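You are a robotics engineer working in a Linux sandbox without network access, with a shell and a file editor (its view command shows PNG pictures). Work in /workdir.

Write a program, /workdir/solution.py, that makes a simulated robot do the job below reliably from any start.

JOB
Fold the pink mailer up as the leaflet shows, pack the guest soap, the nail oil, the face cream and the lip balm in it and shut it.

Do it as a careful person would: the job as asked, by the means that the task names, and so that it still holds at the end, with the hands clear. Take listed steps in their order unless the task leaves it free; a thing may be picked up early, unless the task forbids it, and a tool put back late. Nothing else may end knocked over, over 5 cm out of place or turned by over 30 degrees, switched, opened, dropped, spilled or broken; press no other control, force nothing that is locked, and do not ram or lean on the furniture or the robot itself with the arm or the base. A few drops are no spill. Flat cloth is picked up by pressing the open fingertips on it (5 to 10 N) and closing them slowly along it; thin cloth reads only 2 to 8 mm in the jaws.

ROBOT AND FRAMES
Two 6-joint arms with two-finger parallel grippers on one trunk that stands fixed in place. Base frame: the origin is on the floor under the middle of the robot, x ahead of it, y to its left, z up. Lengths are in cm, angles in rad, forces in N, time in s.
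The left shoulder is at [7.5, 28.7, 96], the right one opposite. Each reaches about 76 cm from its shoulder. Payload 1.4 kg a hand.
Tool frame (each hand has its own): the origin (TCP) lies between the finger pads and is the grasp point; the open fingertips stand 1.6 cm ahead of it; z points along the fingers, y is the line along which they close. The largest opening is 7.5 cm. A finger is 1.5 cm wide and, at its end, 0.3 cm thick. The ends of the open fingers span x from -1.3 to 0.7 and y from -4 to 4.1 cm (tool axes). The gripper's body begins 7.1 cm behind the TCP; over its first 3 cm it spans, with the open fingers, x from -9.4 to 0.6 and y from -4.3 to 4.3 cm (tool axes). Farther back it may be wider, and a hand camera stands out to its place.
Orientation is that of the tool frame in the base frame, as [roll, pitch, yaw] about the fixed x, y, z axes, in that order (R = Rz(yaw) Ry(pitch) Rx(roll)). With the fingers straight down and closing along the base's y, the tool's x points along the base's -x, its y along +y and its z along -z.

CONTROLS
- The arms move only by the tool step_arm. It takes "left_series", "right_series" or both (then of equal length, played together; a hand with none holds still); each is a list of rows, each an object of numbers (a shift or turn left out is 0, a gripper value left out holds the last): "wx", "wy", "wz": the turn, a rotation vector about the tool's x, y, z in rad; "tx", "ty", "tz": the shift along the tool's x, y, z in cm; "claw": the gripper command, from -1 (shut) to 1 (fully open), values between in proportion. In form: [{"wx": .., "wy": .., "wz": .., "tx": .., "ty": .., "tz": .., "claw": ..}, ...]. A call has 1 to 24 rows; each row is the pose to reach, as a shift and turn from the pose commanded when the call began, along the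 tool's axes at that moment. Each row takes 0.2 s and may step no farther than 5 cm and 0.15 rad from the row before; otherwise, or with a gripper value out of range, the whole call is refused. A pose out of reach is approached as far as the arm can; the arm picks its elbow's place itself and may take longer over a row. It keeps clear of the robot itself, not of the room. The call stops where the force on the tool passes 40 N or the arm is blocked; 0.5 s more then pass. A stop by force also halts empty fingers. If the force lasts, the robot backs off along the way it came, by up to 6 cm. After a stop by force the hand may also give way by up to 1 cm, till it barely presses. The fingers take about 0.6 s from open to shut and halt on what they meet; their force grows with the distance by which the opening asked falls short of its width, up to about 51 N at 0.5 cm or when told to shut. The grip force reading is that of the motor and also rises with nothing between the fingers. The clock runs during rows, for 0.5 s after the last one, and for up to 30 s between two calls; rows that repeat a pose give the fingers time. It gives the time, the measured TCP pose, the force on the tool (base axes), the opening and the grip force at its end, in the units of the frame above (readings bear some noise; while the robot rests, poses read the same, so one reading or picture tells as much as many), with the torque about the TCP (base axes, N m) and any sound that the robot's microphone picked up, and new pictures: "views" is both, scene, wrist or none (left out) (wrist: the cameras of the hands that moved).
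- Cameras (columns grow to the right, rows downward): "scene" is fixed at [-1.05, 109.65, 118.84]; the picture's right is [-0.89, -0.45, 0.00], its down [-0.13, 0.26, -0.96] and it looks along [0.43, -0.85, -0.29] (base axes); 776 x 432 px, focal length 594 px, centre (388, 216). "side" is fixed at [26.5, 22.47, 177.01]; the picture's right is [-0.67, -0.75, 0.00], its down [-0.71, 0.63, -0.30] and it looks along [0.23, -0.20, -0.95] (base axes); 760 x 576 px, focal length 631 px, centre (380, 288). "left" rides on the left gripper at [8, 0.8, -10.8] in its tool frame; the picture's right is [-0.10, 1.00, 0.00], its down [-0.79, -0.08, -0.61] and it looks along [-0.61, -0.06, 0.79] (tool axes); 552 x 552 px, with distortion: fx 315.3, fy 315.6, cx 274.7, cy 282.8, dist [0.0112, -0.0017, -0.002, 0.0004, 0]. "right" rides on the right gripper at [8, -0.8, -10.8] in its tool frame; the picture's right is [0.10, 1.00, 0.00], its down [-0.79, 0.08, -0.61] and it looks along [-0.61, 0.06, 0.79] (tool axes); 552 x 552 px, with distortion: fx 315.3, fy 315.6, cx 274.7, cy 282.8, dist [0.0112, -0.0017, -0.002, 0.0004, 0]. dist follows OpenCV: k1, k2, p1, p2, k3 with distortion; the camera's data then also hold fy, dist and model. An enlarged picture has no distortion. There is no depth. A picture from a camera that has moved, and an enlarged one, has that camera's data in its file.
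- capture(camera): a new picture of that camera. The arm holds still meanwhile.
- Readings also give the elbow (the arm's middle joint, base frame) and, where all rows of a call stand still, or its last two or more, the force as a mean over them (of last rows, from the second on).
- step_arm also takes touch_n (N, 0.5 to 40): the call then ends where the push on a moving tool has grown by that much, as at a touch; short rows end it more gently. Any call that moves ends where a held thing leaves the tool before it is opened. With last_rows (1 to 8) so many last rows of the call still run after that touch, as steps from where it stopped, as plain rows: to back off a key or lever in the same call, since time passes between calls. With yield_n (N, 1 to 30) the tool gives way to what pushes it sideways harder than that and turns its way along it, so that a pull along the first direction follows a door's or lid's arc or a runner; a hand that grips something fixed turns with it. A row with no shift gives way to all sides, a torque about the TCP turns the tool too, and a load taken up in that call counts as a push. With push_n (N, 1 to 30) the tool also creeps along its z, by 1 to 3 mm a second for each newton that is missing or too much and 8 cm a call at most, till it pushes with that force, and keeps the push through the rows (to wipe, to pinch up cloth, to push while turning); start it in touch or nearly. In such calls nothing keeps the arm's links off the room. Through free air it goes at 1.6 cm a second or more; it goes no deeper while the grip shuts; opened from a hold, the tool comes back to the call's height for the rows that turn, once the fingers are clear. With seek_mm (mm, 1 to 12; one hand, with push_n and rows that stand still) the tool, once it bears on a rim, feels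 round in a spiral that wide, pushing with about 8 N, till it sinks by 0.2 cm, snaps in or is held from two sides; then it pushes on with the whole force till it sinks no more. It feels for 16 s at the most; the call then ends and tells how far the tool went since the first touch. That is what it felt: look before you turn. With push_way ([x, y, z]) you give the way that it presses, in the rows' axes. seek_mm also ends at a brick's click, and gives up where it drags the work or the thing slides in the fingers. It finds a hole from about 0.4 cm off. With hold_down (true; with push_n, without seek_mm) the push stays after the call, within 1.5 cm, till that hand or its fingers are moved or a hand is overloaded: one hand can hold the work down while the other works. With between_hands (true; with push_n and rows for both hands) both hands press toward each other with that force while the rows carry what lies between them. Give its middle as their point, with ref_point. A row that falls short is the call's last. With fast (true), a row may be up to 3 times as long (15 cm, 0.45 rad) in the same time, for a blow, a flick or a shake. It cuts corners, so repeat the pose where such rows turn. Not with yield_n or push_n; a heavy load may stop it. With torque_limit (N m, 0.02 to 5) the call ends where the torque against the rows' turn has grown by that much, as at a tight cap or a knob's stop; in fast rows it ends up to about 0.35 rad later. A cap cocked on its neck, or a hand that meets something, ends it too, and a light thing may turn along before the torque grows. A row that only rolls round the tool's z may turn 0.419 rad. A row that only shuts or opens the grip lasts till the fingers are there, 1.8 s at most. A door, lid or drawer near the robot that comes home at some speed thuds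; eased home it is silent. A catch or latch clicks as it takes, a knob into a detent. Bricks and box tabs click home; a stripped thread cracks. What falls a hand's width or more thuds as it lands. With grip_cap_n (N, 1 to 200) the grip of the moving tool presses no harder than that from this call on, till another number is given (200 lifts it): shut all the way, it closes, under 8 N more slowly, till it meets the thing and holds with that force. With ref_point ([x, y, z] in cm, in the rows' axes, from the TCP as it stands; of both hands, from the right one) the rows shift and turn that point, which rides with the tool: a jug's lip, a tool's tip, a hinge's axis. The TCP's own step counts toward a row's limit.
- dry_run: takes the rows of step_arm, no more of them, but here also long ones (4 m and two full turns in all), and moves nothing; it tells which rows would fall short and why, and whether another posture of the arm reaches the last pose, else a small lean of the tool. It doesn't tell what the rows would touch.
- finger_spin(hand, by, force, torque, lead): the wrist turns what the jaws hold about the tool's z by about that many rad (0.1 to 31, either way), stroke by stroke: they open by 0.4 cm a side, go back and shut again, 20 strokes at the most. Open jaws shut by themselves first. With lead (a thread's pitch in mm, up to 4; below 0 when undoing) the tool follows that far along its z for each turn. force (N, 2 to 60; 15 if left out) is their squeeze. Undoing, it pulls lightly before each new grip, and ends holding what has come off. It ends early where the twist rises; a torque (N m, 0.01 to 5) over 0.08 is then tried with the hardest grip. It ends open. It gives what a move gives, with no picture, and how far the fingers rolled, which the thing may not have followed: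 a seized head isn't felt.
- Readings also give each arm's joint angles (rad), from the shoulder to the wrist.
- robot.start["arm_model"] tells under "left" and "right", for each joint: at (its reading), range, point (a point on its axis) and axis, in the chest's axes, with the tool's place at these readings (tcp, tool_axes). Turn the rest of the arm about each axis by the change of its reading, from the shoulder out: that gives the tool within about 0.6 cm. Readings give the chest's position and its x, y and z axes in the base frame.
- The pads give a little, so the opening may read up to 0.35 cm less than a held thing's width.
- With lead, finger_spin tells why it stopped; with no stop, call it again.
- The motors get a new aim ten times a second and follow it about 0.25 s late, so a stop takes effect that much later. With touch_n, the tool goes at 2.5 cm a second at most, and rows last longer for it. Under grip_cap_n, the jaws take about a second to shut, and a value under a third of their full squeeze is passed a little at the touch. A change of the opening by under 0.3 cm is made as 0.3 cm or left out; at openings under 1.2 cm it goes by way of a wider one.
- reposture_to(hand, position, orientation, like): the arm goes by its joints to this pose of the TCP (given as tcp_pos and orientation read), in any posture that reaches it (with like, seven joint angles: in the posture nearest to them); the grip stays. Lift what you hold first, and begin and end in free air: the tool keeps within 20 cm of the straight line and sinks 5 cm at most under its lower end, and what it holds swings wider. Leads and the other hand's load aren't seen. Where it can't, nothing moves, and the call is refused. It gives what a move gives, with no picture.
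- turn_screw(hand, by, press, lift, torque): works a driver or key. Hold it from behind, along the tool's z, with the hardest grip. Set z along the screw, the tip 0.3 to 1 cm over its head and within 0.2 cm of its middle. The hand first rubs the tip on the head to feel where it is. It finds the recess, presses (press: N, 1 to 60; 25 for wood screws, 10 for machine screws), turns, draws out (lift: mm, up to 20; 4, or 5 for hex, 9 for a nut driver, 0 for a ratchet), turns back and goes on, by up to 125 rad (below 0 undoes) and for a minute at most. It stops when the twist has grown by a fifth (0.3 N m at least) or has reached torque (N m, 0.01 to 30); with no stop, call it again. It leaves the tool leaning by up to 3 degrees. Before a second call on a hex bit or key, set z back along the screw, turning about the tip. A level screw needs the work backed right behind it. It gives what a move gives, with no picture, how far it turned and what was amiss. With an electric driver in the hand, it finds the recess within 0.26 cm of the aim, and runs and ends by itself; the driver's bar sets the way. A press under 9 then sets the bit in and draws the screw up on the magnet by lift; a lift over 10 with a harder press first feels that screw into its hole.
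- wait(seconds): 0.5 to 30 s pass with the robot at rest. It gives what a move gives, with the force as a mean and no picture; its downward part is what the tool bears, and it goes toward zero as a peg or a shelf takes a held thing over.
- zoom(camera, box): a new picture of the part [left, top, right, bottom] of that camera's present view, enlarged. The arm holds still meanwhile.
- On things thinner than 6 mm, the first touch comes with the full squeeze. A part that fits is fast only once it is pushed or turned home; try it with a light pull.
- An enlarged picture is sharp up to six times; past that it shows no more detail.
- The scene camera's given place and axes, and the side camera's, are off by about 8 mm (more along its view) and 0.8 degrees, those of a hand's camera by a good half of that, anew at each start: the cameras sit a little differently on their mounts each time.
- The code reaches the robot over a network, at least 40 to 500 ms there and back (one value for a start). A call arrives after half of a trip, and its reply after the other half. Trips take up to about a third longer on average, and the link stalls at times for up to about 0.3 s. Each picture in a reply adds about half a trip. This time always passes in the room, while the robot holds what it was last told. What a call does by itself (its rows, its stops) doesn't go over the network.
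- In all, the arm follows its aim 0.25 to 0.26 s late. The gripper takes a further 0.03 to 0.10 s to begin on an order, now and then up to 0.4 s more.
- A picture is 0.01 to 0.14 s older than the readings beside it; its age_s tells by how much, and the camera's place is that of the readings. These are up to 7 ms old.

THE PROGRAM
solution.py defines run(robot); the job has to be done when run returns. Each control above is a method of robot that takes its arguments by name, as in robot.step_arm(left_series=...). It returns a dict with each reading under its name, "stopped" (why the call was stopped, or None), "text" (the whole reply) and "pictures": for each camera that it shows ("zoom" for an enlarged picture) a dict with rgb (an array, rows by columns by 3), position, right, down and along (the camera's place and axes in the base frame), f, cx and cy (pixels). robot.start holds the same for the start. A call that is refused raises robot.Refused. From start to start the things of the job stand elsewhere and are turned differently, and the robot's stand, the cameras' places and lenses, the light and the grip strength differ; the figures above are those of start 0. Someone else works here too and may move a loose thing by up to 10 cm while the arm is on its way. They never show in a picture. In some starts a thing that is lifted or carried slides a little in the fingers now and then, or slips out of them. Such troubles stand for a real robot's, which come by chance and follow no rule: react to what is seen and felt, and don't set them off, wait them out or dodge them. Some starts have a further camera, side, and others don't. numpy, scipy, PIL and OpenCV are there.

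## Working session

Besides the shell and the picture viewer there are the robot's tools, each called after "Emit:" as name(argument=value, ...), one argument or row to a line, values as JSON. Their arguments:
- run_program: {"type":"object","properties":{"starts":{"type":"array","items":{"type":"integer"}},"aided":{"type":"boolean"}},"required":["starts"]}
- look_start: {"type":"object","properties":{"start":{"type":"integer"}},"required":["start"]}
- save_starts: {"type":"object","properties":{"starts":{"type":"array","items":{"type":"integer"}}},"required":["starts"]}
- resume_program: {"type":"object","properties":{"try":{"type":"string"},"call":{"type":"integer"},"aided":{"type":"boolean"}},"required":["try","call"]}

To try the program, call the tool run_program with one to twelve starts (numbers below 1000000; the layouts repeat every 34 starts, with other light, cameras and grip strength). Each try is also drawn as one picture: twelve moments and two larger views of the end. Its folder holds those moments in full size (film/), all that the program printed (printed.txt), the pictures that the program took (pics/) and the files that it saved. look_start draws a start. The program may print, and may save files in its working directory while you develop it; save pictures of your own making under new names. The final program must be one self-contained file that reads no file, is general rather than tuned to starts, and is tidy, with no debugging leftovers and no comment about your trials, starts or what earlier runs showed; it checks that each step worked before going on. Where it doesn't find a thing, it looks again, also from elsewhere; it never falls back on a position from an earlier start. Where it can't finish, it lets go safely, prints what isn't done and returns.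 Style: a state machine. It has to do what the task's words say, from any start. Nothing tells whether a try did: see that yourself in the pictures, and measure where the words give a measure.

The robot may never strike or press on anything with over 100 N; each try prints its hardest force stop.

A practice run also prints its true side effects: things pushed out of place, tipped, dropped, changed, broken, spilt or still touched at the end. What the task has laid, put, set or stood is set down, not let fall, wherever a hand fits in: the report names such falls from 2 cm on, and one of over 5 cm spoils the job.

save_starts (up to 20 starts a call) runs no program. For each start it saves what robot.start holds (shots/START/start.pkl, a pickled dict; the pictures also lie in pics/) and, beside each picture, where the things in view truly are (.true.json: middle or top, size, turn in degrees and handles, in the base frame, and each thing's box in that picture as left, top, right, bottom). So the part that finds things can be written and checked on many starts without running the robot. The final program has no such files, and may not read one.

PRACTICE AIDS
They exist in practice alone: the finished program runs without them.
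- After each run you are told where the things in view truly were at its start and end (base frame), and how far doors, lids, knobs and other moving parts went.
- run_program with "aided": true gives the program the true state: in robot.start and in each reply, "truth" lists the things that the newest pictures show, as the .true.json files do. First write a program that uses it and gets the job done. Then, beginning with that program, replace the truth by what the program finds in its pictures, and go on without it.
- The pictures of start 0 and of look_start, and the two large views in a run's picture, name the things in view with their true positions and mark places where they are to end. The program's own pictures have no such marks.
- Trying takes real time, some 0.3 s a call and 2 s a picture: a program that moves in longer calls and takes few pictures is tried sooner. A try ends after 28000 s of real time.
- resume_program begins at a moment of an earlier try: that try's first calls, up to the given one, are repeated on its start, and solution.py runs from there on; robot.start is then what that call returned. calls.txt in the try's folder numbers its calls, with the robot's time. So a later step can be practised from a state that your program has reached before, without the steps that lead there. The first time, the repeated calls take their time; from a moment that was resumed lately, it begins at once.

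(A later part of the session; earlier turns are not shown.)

```bash
cd /workdir && ls && wc -l src/*.py dev/*.py
```

```text
dev
lg.sh
mk.sh
pics
rs.sh
runs
shots
solution.py
src
start0
   197 src/a_base.py
   150 src/b_box.py
   272 src/c_vision.py
    94 src/d_room.py
   186 src/e_rig.py
   189 src/f_strokes.py
   117 src/g_plan.py
   107 src/h_bench.py
    35 dev/armfit.py
    24 dev/armfit2.py
    25 dev/box.py
    19 dev/cam.py
    55 dev/dbg.py
    69 dev/devc.py
    16 dev/e1.py
    12 dev/e2.py
    17 dev/e3.py
    23 dev/e4.py
    25 dev/e5.py
    27 dev/e6.py
    17 dev/e7.py
    32 dev/e8.py
    15 dev/ed.py
    51 dev/f1.py
     5 dev/f2.py
    20 dev/f3.py
    17 dev/f4.py
    26 dev/fake.py
    15 dev/g1.py
    14 dev/g2.py
    13 dev/head.py
    30 dev/kin.py
    28 dev/m.py
    18 dev/off.py
    97 dev/pnp.py
    12 dev/sheet.py
    15 dev/t0.py
     6 dev/t1.py
     6 dev/t2.py
     8 dev/t3.py
    13 dev/tool_starts.py
    10 dev/tw.py
   122 dev/twin.py
    62 dev/x.py
  2311 total
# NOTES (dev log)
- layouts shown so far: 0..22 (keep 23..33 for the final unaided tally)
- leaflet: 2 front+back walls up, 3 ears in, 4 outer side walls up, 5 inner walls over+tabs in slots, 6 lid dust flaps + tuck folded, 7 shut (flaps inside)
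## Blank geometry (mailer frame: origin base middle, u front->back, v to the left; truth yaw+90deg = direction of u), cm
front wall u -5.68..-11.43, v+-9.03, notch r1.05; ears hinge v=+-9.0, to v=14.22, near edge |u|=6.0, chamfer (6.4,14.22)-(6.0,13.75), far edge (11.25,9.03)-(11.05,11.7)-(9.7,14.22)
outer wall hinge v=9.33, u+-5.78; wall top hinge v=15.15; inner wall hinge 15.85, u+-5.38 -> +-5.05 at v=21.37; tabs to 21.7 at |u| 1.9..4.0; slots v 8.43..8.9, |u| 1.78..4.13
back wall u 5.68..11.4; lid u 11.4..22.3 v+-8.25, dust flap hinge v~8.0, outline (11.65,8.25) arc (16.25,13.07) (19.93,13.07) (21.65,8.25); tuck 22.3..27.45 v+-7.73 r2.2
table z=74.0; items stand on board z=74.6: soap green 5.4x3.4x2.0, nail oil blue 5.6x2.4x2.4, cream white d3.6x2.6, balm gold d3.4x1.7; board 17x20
./mk.sh dev/eN.py builds an experiment (dev/head,kin,devc); dev/cam.py project/rectify
```

```bash
cd /workdir && cat dev/f4.py dev/m.py dev/x.py && cat rs.sh lg.sh mk.sh
```

```text
def main(robot):
    b=restore(robot,CK); m=Man(b); rig=b.rig; L,R='left','right'
    m.to(L,5,0,3,-90,0,0,0,7); b.holder=L
    m.go(L,D(z=.2),D(fz=-5),D(fu=-3.5),D(u=0),D(fu=0),D(fz=0),D(z=3),pace=.6); m.see('dragged',h=L); m.reframe(); b.holder=None; checkpoint(b,'dragged')
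    m.to(L,13,6,3,-90,0,-25,0,7); b.holder=L; m.go(L,D(z=.4),D(fz=-15),pace=.6)
    m.f[R]=1; m.to(R,-12.3,-4,2,90,15,-20,0,7.5); m.go(R,D(z=-1.3),D(u=-11.1),D(fu=3),pace=.5); m.see('in',(-9,-4,1),12,h=R)
    E=lambda a,r,c,d=1.3: D(u=c-r*np.cos(a*DEG)+.26*d,z=r*np.sin(a*DEG)-d)
    for a in (5,10,20,30,45):
        m.go(R,D(E(a,17.1,5.68),fu=3-a/25),pace=.5); m.see(a,(-3,-4,4),30,h=R)
    m.go(R,*[E(a,17.1,5.68) for a in (30,15,0)],D(fu=0,u=-12.3),pace=.7); m.see('back',(-3,-4,4),30,h=R)
    m.go(L,D(fz=0),D(z=6,u=9),D(u=0,v=13),D(z=.4),D(fz=-15),pace=.6); m.see('released'); m.reframe()
    m.go(R,D(u=-12.3,z=-1.3),D(u=-11.1),D(fu=4),pace=.5)
    for a in (10,20,35,50):
        m.go(R,D(E(a,5.75,-5.68),fu=4-a/25,fz=1),pace=.3); m.see(a,(-9,-4,1),12,h=R)
    for a in (70,90,120,145):
        p=b.mailer.by_crease('front',3,4.6,a)[0]; m.go(R,D(u=p[0],z=p[2]+.2,fu=2*np.sin(a*DEG),fz=2*np.cos(a*DEG),op=4),pace=.5); m.see(a,(-7,0,2),25,h=R)
    rig.wait(5); m.go(R,D(u=-6,z=4.6,fu=0,fz=0),D(u=-9),D(z=8)); m.see('rest',(-7,0,2),25); checkpoint(b,'front')
class Man:
    """manual moves in the mailer's frame"""
    def __init__(s,b): s.b=b; s.rig=b.rig; s.r=b.rig.robot; s.M=b.mailer.pose; s.last={}; s.f=dict(left=0,right=0)
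    def tip(s,h): return apply(inv(s.M)@s.rig.arms[h].pose,np.array([[0,s.f[h]*s.rig.arms[h].jaws/2*np.cos(s.last[h][6]*DEG),TIP]]))[0]
    def to(s,h,*k): k=np.r_[k,0,0,0][:11]; s.b.approach(h,s.M@key_poses(k[None],s.f[h]),k[7]); s.last[h]=k
    def go(s,h,*ks,pace=1.):
        rows=[]
        for k in ks:
            l=s.last[h]; n=l.copy()
            for a,x in k.items(): n['u v z hd ln pt tw op fu fv fz'.split().index(a)]=x
            c=np.abs(n-l); m=max(np.linalg.norm(c[:3]),c[3:7].max()/6,c[7]/1.2,c[8:].max()/3)
            rows+=list(np.linspace(l,n,int(np.ceil(m/pace+1e-6))+1)[1:]); s.last[h]=n
        K=np.array(rows); P=s.M@key_poses(K,s.f[h]); F=K[:,8:]@s.M[:3,:3].T; a=s.rig.arms[h]; q=a.model.joints(P); B=arm_balls(a.model,q+yielding(h,q,F),K[:,7])
        g=gap_between(B,s.rig.arms[OTHER[h]].balls()).min(); p=(np.hypot(np.maximum(B[...,0]-15,0),np.maximum(np.abs(B[...,2]-87)-3,0))-BALL_RADII)[:,BEHIND_TIP<=30].min()
        if min(g,p)<.7 or ease(q).min()<0: log('   WARN other',round(g,1),'platform',round(p,1),'ease',ease(q).min().round(2))
        s.b.follow(h,P,K[:,7],F)
    def see(s,tag='',at=(3,0,5),size=50,cam='scene',h=None):
        rep=s.rig.reply; T=zoom(s.r,cam,apply(s.M,np.array([at],float))[0],size)['truth']; p=true_place(T); A=true_angles(T); z=[t['centre'][2]-74 for t in T if t['name']=='pink mailer']
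        if p is not None: P=s.b.off@on_table(p); p=np.array([*P[:2,3],np.arctan2(P[1,0],P[0,0])])
        s.b.mailer=s.b.mailer.changed(A,p); log(s.r.n,tag,pp(p),np.round(z,1),brief(A),*(['| err',s.tip(h)-s.last[h][:3],'F',np.round(rep[h+'_wrist_force']@s.M[:3,:3],1),'jaw',rep[h+'_opening'],rep[h+'_finger_force']] if h else []))
    def reframe(s): s.M=s.b.mailer.pose
D=dict
def options(m,ks):
    """feasible (pitch, twist) for a list of keys"""
    for h in SIDE:
        for tw_ in (0,180):
            K=np.array(ks,float)[None].repeat(21,0); K[...,5]=np.arange(-50,51,5)[:,None]; K[...,6]=tw_; e=ease(m.rig.arms[h].model.joints(m.M@key_poses(K))).min(1)
            log(h,tw_,K[e>.05,0,5].astype(int))

import traceback, time, base64, zlib
def calibrate(rig, cal, hand, count):
    arm=rig.arms[hand]; views=[]
    target=apply(on_table(cal.places[-1]),np.array([[5.,0,0]]))[0]
    for far in (32,38,45,55,70):
        q=rig.viewpoints(hand,target,(far-10,far))
        if len(q)>200: break
    chosen=[arm.aim]
    for k in range(count):
        d=np.linalg.norm((q[:,None]-np.array(chosen))*[1,1,1,1,1,.6],axis=2).min(1); chosen.append(q[d.argmax()])
    chosen=chosen[1:]
    while chosen:
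        g=chosen.pop(int(np.argmin([np.abs(c-arm.aim).max() for c in chosen])))
        rig.travel(hand,g,WIDE,margin=3); arm.lags.append((arm.told-arm.q)*arm.way)
        v=rig.view(hand); ok=cal.add(v); views.append(v)
        log(' ',hand,ok,round(cal.misfit),pp(cal.places[-1]),'track',(arm.pose-arm.aimed_pose)[:3,3])
    return views
def full_truth(b):
    r=b.rig.robot; m=b.mailer; T={}
    for P,size in ((m.pose[:3,3],45),(apply(m.frames()[3],np.array([[21.,0,0]]))[0],16),(apply(m.pose,np.array([[0,12.,2]]))[0],12),(apply(m.pose,np.array([[0,-12.,2]]))[0],12)):
        if len(true_angles(list(T.values())))==16: break
        for t in zoom(r,'side' if b.side else 'scene',P,size).get('truth') or []: T[t['name']]=t
    return list(T.values())
def checkpoint(b,tag):
    d=dict(arms={h:{k:(v if k not in('model','balance') else v.__dict__) for k,v in a.__dict__.items()} for h,a in b.rig.arms.items()},room={k:v.astype(np.float16) if k!='free' else v for k,v in b.rig.room.__dict__.items() if k!='near'},mailer=b.mailer.__dict__,holder=b.holder,off=b.off,side=b.side)
    open(f'ck{b.rig.robot.n:03d}.txt','w').write(base64.b85encode(zlib.compress(pickle.dumps(d))).decode()); log('CHECKPOINT',b.rig.robot.n,tag)
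def restore(robot,txt):
    d=pickle.loads(zlib.decompress(base64.b85decode(txt))); rig=Rig.__new__(Rig); rig.robot=Spy(robot); rig.random=np.random.default_rng(1); rig.reply=robot.start; rig.arms={}
    for h,x in d['arms'].items():
        a=rig.arms[h]=Arm.__new__(Arm); a.__dict__.update(x); a.model=ArmModel(h,None); a.model.__dict__.update(x['model']); a.balance=WhiteBalance(); a.balance.__dict__.update(x['balance']); a.read(robot.start)
    rig.room=Room(); rig.room.__dict__.update(d['room']); rig.room.set_heights(rig.room.heights)
    b=DevBench(rig); b.mailer=Mailer(d['mailer']['place'],d['mailer']['angles']); b.holder=d['holder']; b.off=d['off']; b.side=d['side']; return b
class DevBench(Bench):
    def make(b,st,p):
        log('   plan',p.hand,round(p.score,2),st.keys[p.way][[1,-2],:7].round().tolist(),'hold',None if p.hold is None else p.hold[[0,1,3,5,7]].round(),'call',b.rig.robot.n); Bench.make(b,st,p)
    def look(b,tag='',n=2):
        rig=b.rig; T=full_truth(b); p=true_place(T); A=true_angles(T)
        if p is not None: P=b.off@on_table(p); p=np.array([*P[:2,3],np.arctan2(P[1,0],P[0,0])])
        b.mailer=m=b.mailer.changed(A,p); hand='right' if b.holder=='left' else 'left'; arm=rig.arms[hand]; views=[]; t=apply(m.pose,np.array([[2.,0,4]]))[0]
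        for far in (36,45,60):
            q=rig.viewpoints(hand,t,(far-10,far),m)
            if len(q)>30: break
        for k in range(n):
            q=rig.random.permutation(q); rig.travel(hand,q[np.argmin(np.abs(q[:6]-arm.aim).max(1))],WIDE,m); views.append(rig.view(hand)); pickle.dump(m.__dict__,open(f'true{rig.robot.n:03d}.pkl','wb'))
        f,sd=refine(m,views,np.r_[.5,.5,2*DEG,[3*DEG]*17],(5,3,3,2))
        log(f'{rig.robot.t:.0f}s',tag,'true',pp(p),brief(A),'missing',16-len(A),'\n     fit',pp(f.place-m.place),brief({k:f[k]-m[k] for k in NAMES}))
        b.mailer=m.changed({k:f[k] for k in NAMES[1:] if k not in A},f.place); checkpoint(b,tag)
def setup(robot):
    robot=Spy(robot); rig=Rig(robot); cal=Calibration({h:a.model for h,a in rig.arms.items()}); p0=true_place(robot.truth)
    views=[rig.view(h,robot.start['pictures'][h]) for h in SIDE]; cal.add(views[0])
    rig.travel('right',PARKED['right']); views+=calibrate(rig,cal,'left',7)
    for t in ((55,-15),(66,18),(48,52),(30,22)):
        t=np.array([*t,TABLE]); q=rig.viewpoints('left',t,(35,60)); c=rig.arms['left'].model.camera(q)[:,:3,3]
        rig.travel('left',q[np.argmax(unit(c-t)[:,2]+c[:,2]/100-.1*np.abs(q-rig.arms['left'].aim).max(1))],margin=3); views.append(rig.view('left')); cal.add(views[-1])
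    rig.travel('left',PARKED['left']); views+=calibrate(rig,cal,'right',8)
    for v in views: v.pose=rig.arms[v.hand].model.camera(v.q,v.way)
    b=DevBench(rig); b.mailer=Mailer(cal.places[-1]); rig.room.survey(views,b.mailer); b.off=b.mailer.pose@inv(on_table(p0)); b.side='side' in robot.start['pictures']
    log('true',pp(p0),'est',pp(b.mailer.place),'edge',-rig.room.depth[0,70]); checkpoint(b,'calibrated'); return b
def run(robot):
    try: main(robot)
    except Exception: log(traceback.format_exc()); print(traceback.format_exc()[-300:])
#!/bin/bash
# ./rs.sh RUN CALL file...   builds a solution.py that resumes from a checkpoint
cd /workdir; R=$1; C=$(printf %03d $2); shift; shift; ./mk.sh dev/x.py dev/m.py "$@"; echo "CK=r'''$(cat runs/$R/ck$C.txt)'''" >> solution.py
#!/bin/bash
cd /workdir; N=$(ls runs | tail -1 | cut -c1-3); for d in runs/${1:-$N}_*; do echo "== $d"; cat $d/log.txt; done
#!/bin/bash
cd /workdir; cat src/[a-j]_*.py dev/dbg.py "$@" > solution.py
```

```bash
cd /workdir && cat src/a_base.py src/b_box.py
```

```text
"""Folds the pink mailer, packs the four things in it and shuts it.

Lengths are in cm. A pose is a 4x4 matrix. The mailer's own frame has its origin in the middle
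of its base, u from the front wall to the back wall, v to the left and z up from the table.
"""
import contextlib
import itertools

import cv2
import numpy as np
from scipy import ndimage
from scipy.spatial import ConvexHull
from scipy.spatial.distance import cdist
from scipy.spatial.transform import Rotation

# ---------------------------------------------------------------- geometry

EX, EY, EZ = np.eye(3)
DEG = np.pi / 180
TABLE = 74.0


def shift(x=0.0, y=0.0, z=0.0):
    """The pose (or stack of poses) of a pure shift."""
    x, y, z = np.broadcast_arrays(x, y, z)
    pose = np.tile(np.eye(4), x.shape + (1, 1))
    pose[..., 0, 3], pose[..., 1, 3], pose[..., 2, 3] = x, y, z
    return pose


def turn(axis, angle):
    """The pose (or stack of poses) of a turn about a unit axis through the origin."""
    x, y, z = axis
    cross = np.array([[0, -z, y, 0], [z, 0, -x, 0], [-y, x, 0, 0], [0, 0, 0, 0]], float)
    angle = np.asarray(angle, float)[..., None, None]
    return np.eye(4) + np.sin(angle) * cross + (1 - np.cos(angle)) * (cross @ cross)


def nudge(six):
    """The pose of a shift and a rotation vector."""
    pose = shift(*six[:3])
    pose[:3, :3] = Rotation.from_rotvec(six[3:]).as_matrix()
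    return pose


def as_six(pose):
    """The shift and rotation vector of a pose (or stack of poses)."""
    return np.concatenate([pose[..., :3, 3], Rotation.from_matrix(pose[..., :3, :3]).as_rotvec()], -1)


def apply(pose, points):
    return points @ np.swapaxes(pose[..., :3, :3], -1, -2) + pose[..., None, :3, 3]


def unit(vectors):
    return vectors / (np.linalg.norm(vectors, axis=-1, keepdims=True) + 1e-12)


def wrap(angle):
    return (angle + np.pi) % (2 * np.pi) - np.pi


def on_table(place):
    """The pose of a place (x, y, yaw) on the table."""
    place = np.asarray(place, float)
    return shift(place[..., 0], place[..., 1], TABLE) @ turn(EZ, place[..., 2])


inv = np.linalg.inv
DOWN = turn(EY, np.pi)


class Trouble(Exception):
    """A step could not be carried out."""


# ---------------------------------------------------------------- the arms

SIDE = {'left': 1.0, 'right': -1.0}
OTHER = {'left': 'right', 'right': 'left'}
JOINT_LOW = np.array([-2.583, -1.536, 0.42, -1.536, 0.2, -2.059])
JOINT_HIGH = np.array([3.019, 2.059, 2.75, 1.536, 2.94, 2.059])
JOINT_STIFFNESS = np.array([7000, 7000, 7500, 1100, 1100, 900])  # N cm for each rad
UPPER_ARM, FOREARM, FOREARM_RISE, WRIST_LINK = 26.4, 24.5, 6.0, 7.4
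WRIST_TO_TCP = np.array([4.4, 0.0, 16.63])
TIP = 1.6
WIDE = 7.5


def link_poses(hand, q):
    """The poses of the six links at joint angles q; the last is the tool's."""
    s = SIDE[hand]
    q = np.moveaxis(np.asarray(q, float), -1, 0)
    steps = (shift(6, 30 * s, 96) @ turn(EZ, -s * q[0]),
             shift(2) @ turn(EY, q[1]),
             shift(z=UPPER_ARM) @ turn(EY, q[2] - np.pi / 2),
             shift(FOREARM, 0, FOREARM_RISE) @ turn(EY, q[3] - np.pi / 2),
             shift(z=-WRIST_LINK) @ turn(EX, s * (q[4] - np.pi / 2)),
             turn(EZ, s * q[5]) @ DOWN @ shift(*WRIST_TO_TCP))
    return list(itertools.accumulate(steps, np.matmul))


def tool_pose(hand, q):
    return link_poses(hand, q)[-1]


def joint_angles(hand, pose):
    """Inverse kinematics; NaN where the pose is too far away."""
    s = SIDE[hand]
    wrist = (pose @ shift(*-WRIST_TO_TCP))[..., :3, 3] - [6, 30 * s, 96]
    bearing = np.arctan2(wrist[..., 1], wrist[..., 0])
    m = turn(EZ, -bearing) @ pose @ DOWN
    pitch = np.arctan2(m[..., 0, 2], m[..., 2, 2])
    lean = -np.arcsin(np.clip(m[..., 1, 2], -1, 1))
    roll = np.arctan2(m[..., 1, 0], m[..., 1, 1])
    out = np.hypot(wrist[..., 0], wrist[..., 1]) - 2 + WRIST_LINK * np.sin(pitch)
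    up = wrist[..., 2] + WRIST_LINK * np.cos(pitch)
    span, fore = np.hypot(out, up), np.hypot(FOREARM, FOREARM_RISE)
    with np.errstate(invalid='ignore'):
        shoulder = np.arctan2(out, up) - np.arccos((UPPER_ARM**2 + span**2 - fore**2) / (2 * UPPER_ARM * span))
        elbow = np.arccos((span**2 - UPPER_ARM**2 - fore**2) / (2 * UPPER_ARM * fore))
    elbow = elbow + np.arctan2(FOREARM_RISE, FOREARM)
    return np.stack([-s * bearing, shoulder, elbow, pitch - shoulder - elbow + np.pi, s * lean + np.pi / 2, s * roll], -1)


def joint_room(q):
    """How far (rad) the joints are from their nearest limit."""
    return np.nan_to_num(np.minimum(q - JOINT_LOW, JOINT_HIGH - q), nan=-9.0).min(-1)


def ease(q, elbow=0.85):
    """Like joint_room, but a stretched arm, which is less exact, counts as a limit too."""
    return np.fmin(joint_room(q), q[..., 2] - elbow)


def gravity_torques(hand, q):
    """The torques (N m) that the arm's weight puts on its joints."""
    links = link_poses(hand, q)
    at = [link[..., :3, 3] for link in links]
    masses = ((1, (at[1] + at[2]) / 2, 1.24), (2, (at[2] + at[3]) / 2, 0.85), (3, (at[3] + at[4]) / 2, 0.46),
              (4, at[4], 0.35), (4, at[4] + 6 * links[5][..., :3, 2], 0.7))
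    torques = np.zeros(np.shape(q))
    for j in range(1, 5):
        axis = links[j][..., :3, 1] if j < 4 else SIDE[hand] * links[j][..., :3, 0]
        lever = sum(mass * (middle - at[j]) for link, middle, mass in masses if link >= j)
        torques[..., j] = 0.0981 * (lever[..., 0] * axis[..., 1] - lever[..., 1] * axis[..., 0])
    return torques


def yielding(hand, q, force):
    """How far the soft joints give when the fingertips push with a force (N)."""
    links, s = link_poses(hand, q), SIDE[hand]
    axes = np.stack([link[..., :3, :3] @ axis for link, axis in zip(links, (-s * EZ, EY, EY, EY, s * EX, -s * EZ))], -2)
    pivots = np.stack([link[..., :3, 3] for link in links[:5] + links[4:5]], -2)
    moves = np.cross(axes, apply(links[5], TIP * EZ[None]) - pivots)
    return (moves * np.asarray(force)[..., None, :]).sum(-1) / JOINT_STIFFNESS


class ArmModel:
    """Where a tool and its camera truly are, given the motors' angles."""

    OFFSET, SAG, PLAY, BACKLASH, FOOT, MOUNT = (slice(k, k + 6) for k in range(0, 36, 6))
    USUAL = np.r_[np.zeros(6), np.array([0, .05, .05, .35, .35, 0, 0, .05, 0, .1, .22, 0,
                                         -.17, -.04, 0, -.04, -.07, -.03]) * DEG, 0, 0, 0, 0, -DEG, 0, np.zeros(6)]
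    SPREAD = np.r_[np.array([.4, .7, .7, 2.5, 2, 2, .001, .04, .05, .15, .15, .001, .001, .05, .03, .1, .1, .001,
                             .08, .04, .03, .05, .06, .06]) * DEG,
                   1, .4, .8, .6 * DEG, .6 * DEG, .3 * DEG, .6, .6, .6, .4 * DEG, .4 * DEG, .5 * DEG]

    def __init__(self, hand, camera_mount):
        self.hand = hand
        self.camera_mount = camera_mount
        self.errors = self.USUAL.copy()

    def _foot(self, errors):
        foot = shift(6, 30 * SIDE[self.hand], 90)
        return foot @ nudge(errors[self.FOOT]) @ inv(foot)

    def _bend(self, q, errors):
        load = gravity_torques(self.hand, q)
        return errors[self.OFFSET] + errors[self.SAG] * load + errors[self.PLAY] * np.tanh(load / 0.1)

    def links(self, q, way=0.0, errors=None):
        errors = self.errors if errors is None else errors
        foot = self._foot(errors)
        return [foot @ link for link in link_poses(self.hand, q + self._bend(q, errors) + errors[self.BACKLASH] * way)]

    def tool(self, q, way=0.0):
        return self.links(q, way)[-1]

    def camera(self, q, way=0.0, errors=None):
        errors = self.errors if errors is None else errors
        return self.links(q, way, errors)[-1] @ self.camera_mount @ nudge(errors[self.MOUNT])

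    def joints(self, pose):
        """The motor angles that bring the tool to a true pose."""
        true = joint_angles(self.hand, inv(self._foot(self.errors)) @ pose)
        return true - self._bend(true - self.errors[self.OFFSET], self.errors)


# ---------------------------------------------------------------- the mailer

CARD = 0.2
HALF_DEPTH, HALF_WIDTH = 5.68, 9.33


def _arc(u, v, radius, first, last, count):
    return [(u + radius * np.cos(a), v + radius * np.sin(a)) for a in np.linspace(first, last, count) * DEG]


def _both_halves(half):
    return half + [(u, -v) for u, v in half[::-1] if abs(v) > 1e-6]


def _make_panels():
    """For each panel of the flat blank: its parent, a point and the axis of its crease, and its outline."""
    panels = {
        'base': (None, (0, 0), (1, 0), _both_halves([(-5.68, 9.33), (5.68, 9.33)])),
        'front': ('base', (-5.68, 0), (0, 1),
                  _both_halves([(-5.68, 9.0), (-11.43, 9.0)] + _arc(-11.43, 0, 1.05, 90, 0, 4))),
        'back': ('base', (5.68, 0), (0, -1), _both_halves([(5.68, 9.0), (11.4, 9.0)])),
        'lid': ('back', (11.4, 0), (0, -1), _both_halves([(11.4, 8.2), (22.3, 8.2)])),
        'tuck': ('lid', (22.3, 0), (0, -1), _both_halves([(22.3, 7.73)] + _arc(25.25, 5.53, 2.2, 90, 0, 5)))}
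    ear = [(6.0, 9.0), (6.0, 13.75), (6.4, 14.22), (9.65, 14.22), (11.05, 11.7), (11.25, 9.0)]
    wing = [(11.65, 8.2), (12.1, 9.65), (13.0, 10.85), (14.4, 12.0), (16.25, 13.07), (19.93, 13.07), (21.65, 8.2)]
    for side, s in SIDE.items():
        for name, parent, crease, outline in (
                ('front ear', 'front', 9.0, [(-u, v) for u, v in ear]),
                ('back ear', 'back', 9.0, ear),
                ('outer', 'base', 9.33, [(-5.78, 9.33), (5.78, 9.33), (5.78, 15.15), (-5.78, 15.15)]),
                ('top', f'{side} outer', 15.15, [(-5.38, 15.15), (5.38, 15.15), (5.35, 15.85), (-5.35, 15.85)]),
                ('inner', f'{side} top', 15.85, [(-5.35, 15.85), (5.35, 15.85), (5.05, 21.37), (4.0, 21.37), (3.8, 21.7),
                                                (2.1, 21.7), (1.9, 21.37), (-1.9, 21.37), (-2.1, 21.7), (-3.8, 21.7),
                                                (-4.0, 21.37), (-5.05, 21.37)]),
                ('wing', 'lid', 8.2, wing)):
            panels[f'{side} {name}'] = (parent, (0, s * crease), (s, 0), [(u, s * v) for u, v in outline])
    return panels


PANELS = _make_panels()
NAMES = list(PANELS)
PARENT = [NAMES.index(p[0]) if p[0] else -1 for p in PANELS.values()]
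CREASE_AT = np.array([(*p[1], 0.0) for p in PANELS.values()])
CREASE_AXIS = np.array([(*p[2], 0.0) for p in PANELS.values()])
OUTLINES = [np.array([(u, v, 0.0) for u, v in p[3]]) for p in PANELS.values()]
HULLS = [ConvexHull(outline[:, :2]).equations for outline in OUTLINES]


def _ancestry():
    """[i, j] tells whether panel i moves with the crease of panel j."""
    moves = np.eye(len(NAMES), dtype=bool)
    for i in range(1, len(NAMES)):
        moves[i] |= moves[PARENT[i]]
    return moves


def _panel_chart():
    chart = np.full((1000, 1000), 255, np.uint8)
    for i, outline in enumerate(OUTLINES):
        cv2.fillPoly(chart, [np.round((outline[:, :2] + [15, 25]) * 320).astype(np.int32)], i, shift=4)
    return chart


MOVES_WITH = _ancestry()
PANEL_CHART = _panel_chart()


def panel_at(points):
    """The number of the panel at these points of the flat blank; 255 off it."""
    cell = np.clip(np.nan_to_num((points[..., :2] + [15, 25]) * 20 + 0.5), 0, 999).astype(int)
    return PANEL_CHART[cell[..., 1], cell[..., 0]]


def _rim_samples(spacing=0.5):
    """Points along all outlines: their panel, place, outward direction, and whether they lie on a cut edge."""
    rows = []
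    for i, outline in enumerate(OUTLINES):
        ends = np.roll(outline, -1, 0)
        winding = np.sign(np.cross(outline, ends)[:, 2].sum())
        for a, b in zip(outline, ends):
            count = int(np.linalg.norm(b - a) / spacing)
            outward = winding * np.cross(unit(b - a), EZ)
            rows += [(i, a + (b - a) * (k + 0.5) / count, outward) for k in range(count)]
    panel, point, outward = map(np.array, zip(*rows))
    return panel, point, outward, panel_at(point + 0.12 * outward) == 255


def _face_samples():
    points = np.array([(u, v, 0.0) for u in np.arange(-11.3, 28) for v in np.arange(-21.0, 22)])
    panel = panel_at(points)
    return np.r_[panel[panel != 255], RIM_PANEL[RIM_CUT]], np.r_[points[panel != 255], RIM_POINT[RIM_CUT]]


RIM_PANEL, RIM_POINT, RIM_OUT, RIM_CUT = _rim_samples()
FACE_PANEL, FACE_POINT = _face_samples()


class Mailer:
    """The mailer's place (x, y, yaw) and the angle of each crease; indexing gives the angles in degrees."""

    def __init__(self, place, angles=None):
        self.place = np.array(place, float)
        self.angles = np.zeros(len(NAMES)) if angles is None else np.array(angles, float)

    def __getitem__(self, name):
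        return self.angles[NAMES.index(name)] / DEG

    def changed(self, angles=(), place=None):
        other = Mailer(self.place if place is None else place, self.angles)
        for name, angle in dict(angles).items():
            other.angles[NAMES.index(name)] = angle * DEG
        return other

    @property
    def pose(self):
        return on_table(self.place)

    def frames(self):
        """For each panel, the pose that takes it from the flat blank to where it is."""
        folds = np.tile(np.eye(4), (len(NAMES), 1, 1))
        folds[:, :3, :3] = Rotation.from_rotvec(CREASE_AXIS * self.angles[:, None]).as_matrix()
        folds[:, :3, 3] = CREASE_AT - np.einsum('nij,nj->ni', folds[:, :3, :3], CREASE_AT)
        folds[0] = self.pose @ shift(z=CARD / 2)
        for i in range(1, len(NAMES)):
            folds[i] = folds[PARENT[i]] @ folds[i]
        return folds

    def points(self):
        """Points all over the card."""
        return apply(self.frames()[FACE_PANEL], FACE_POINT[:, None])[:, 0]

    def distance(self, points, panels=NAMES):
        """How far points are from the card."""
        flat = np.ascontiguousarray(points.reshape(-1, 3).T, np.float32)
        nearest = np.full(flat.shape[1], np.inf, np.float32)
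        for name, back, hull in zip(NAMES, inv(self.frames()), HULLS):
            if name in panels:
                planes = np.r_[back[2:3], hull @ back[[0, 1, 3]]].astype(np.float32)
                beyond = planes[:, :3] @ flat + planes[:, 3:]
                nearest = np.minimum(nearest, beyond[0]**2 + np.maximum(beyond[1:].max(0), 0)**2)
        return np.sqrt(nearest).reshape(points.shape[:-1]) - CARD / 2

    def by_crease(self, name, along, radius, angle=None, behind=0.0):
        """A point of the mailer's frame on a panel folded to an angle, or so far behind its outer face."""
        i = NAMES.index(name)
        shape = self if angle is None else self.changed({name: angle})
        flat = CREASE_AT[i] + np.multiply.outer(along, np.abs(CREASE_AXIS[i])) + radius * np.cross(EZ, CREASE_AXIS[i])
        return apply(inv(self.pose) @ shape.frames()[i], np.atleast_2d(flat - (behind + CARD / 2) * EZ))
```

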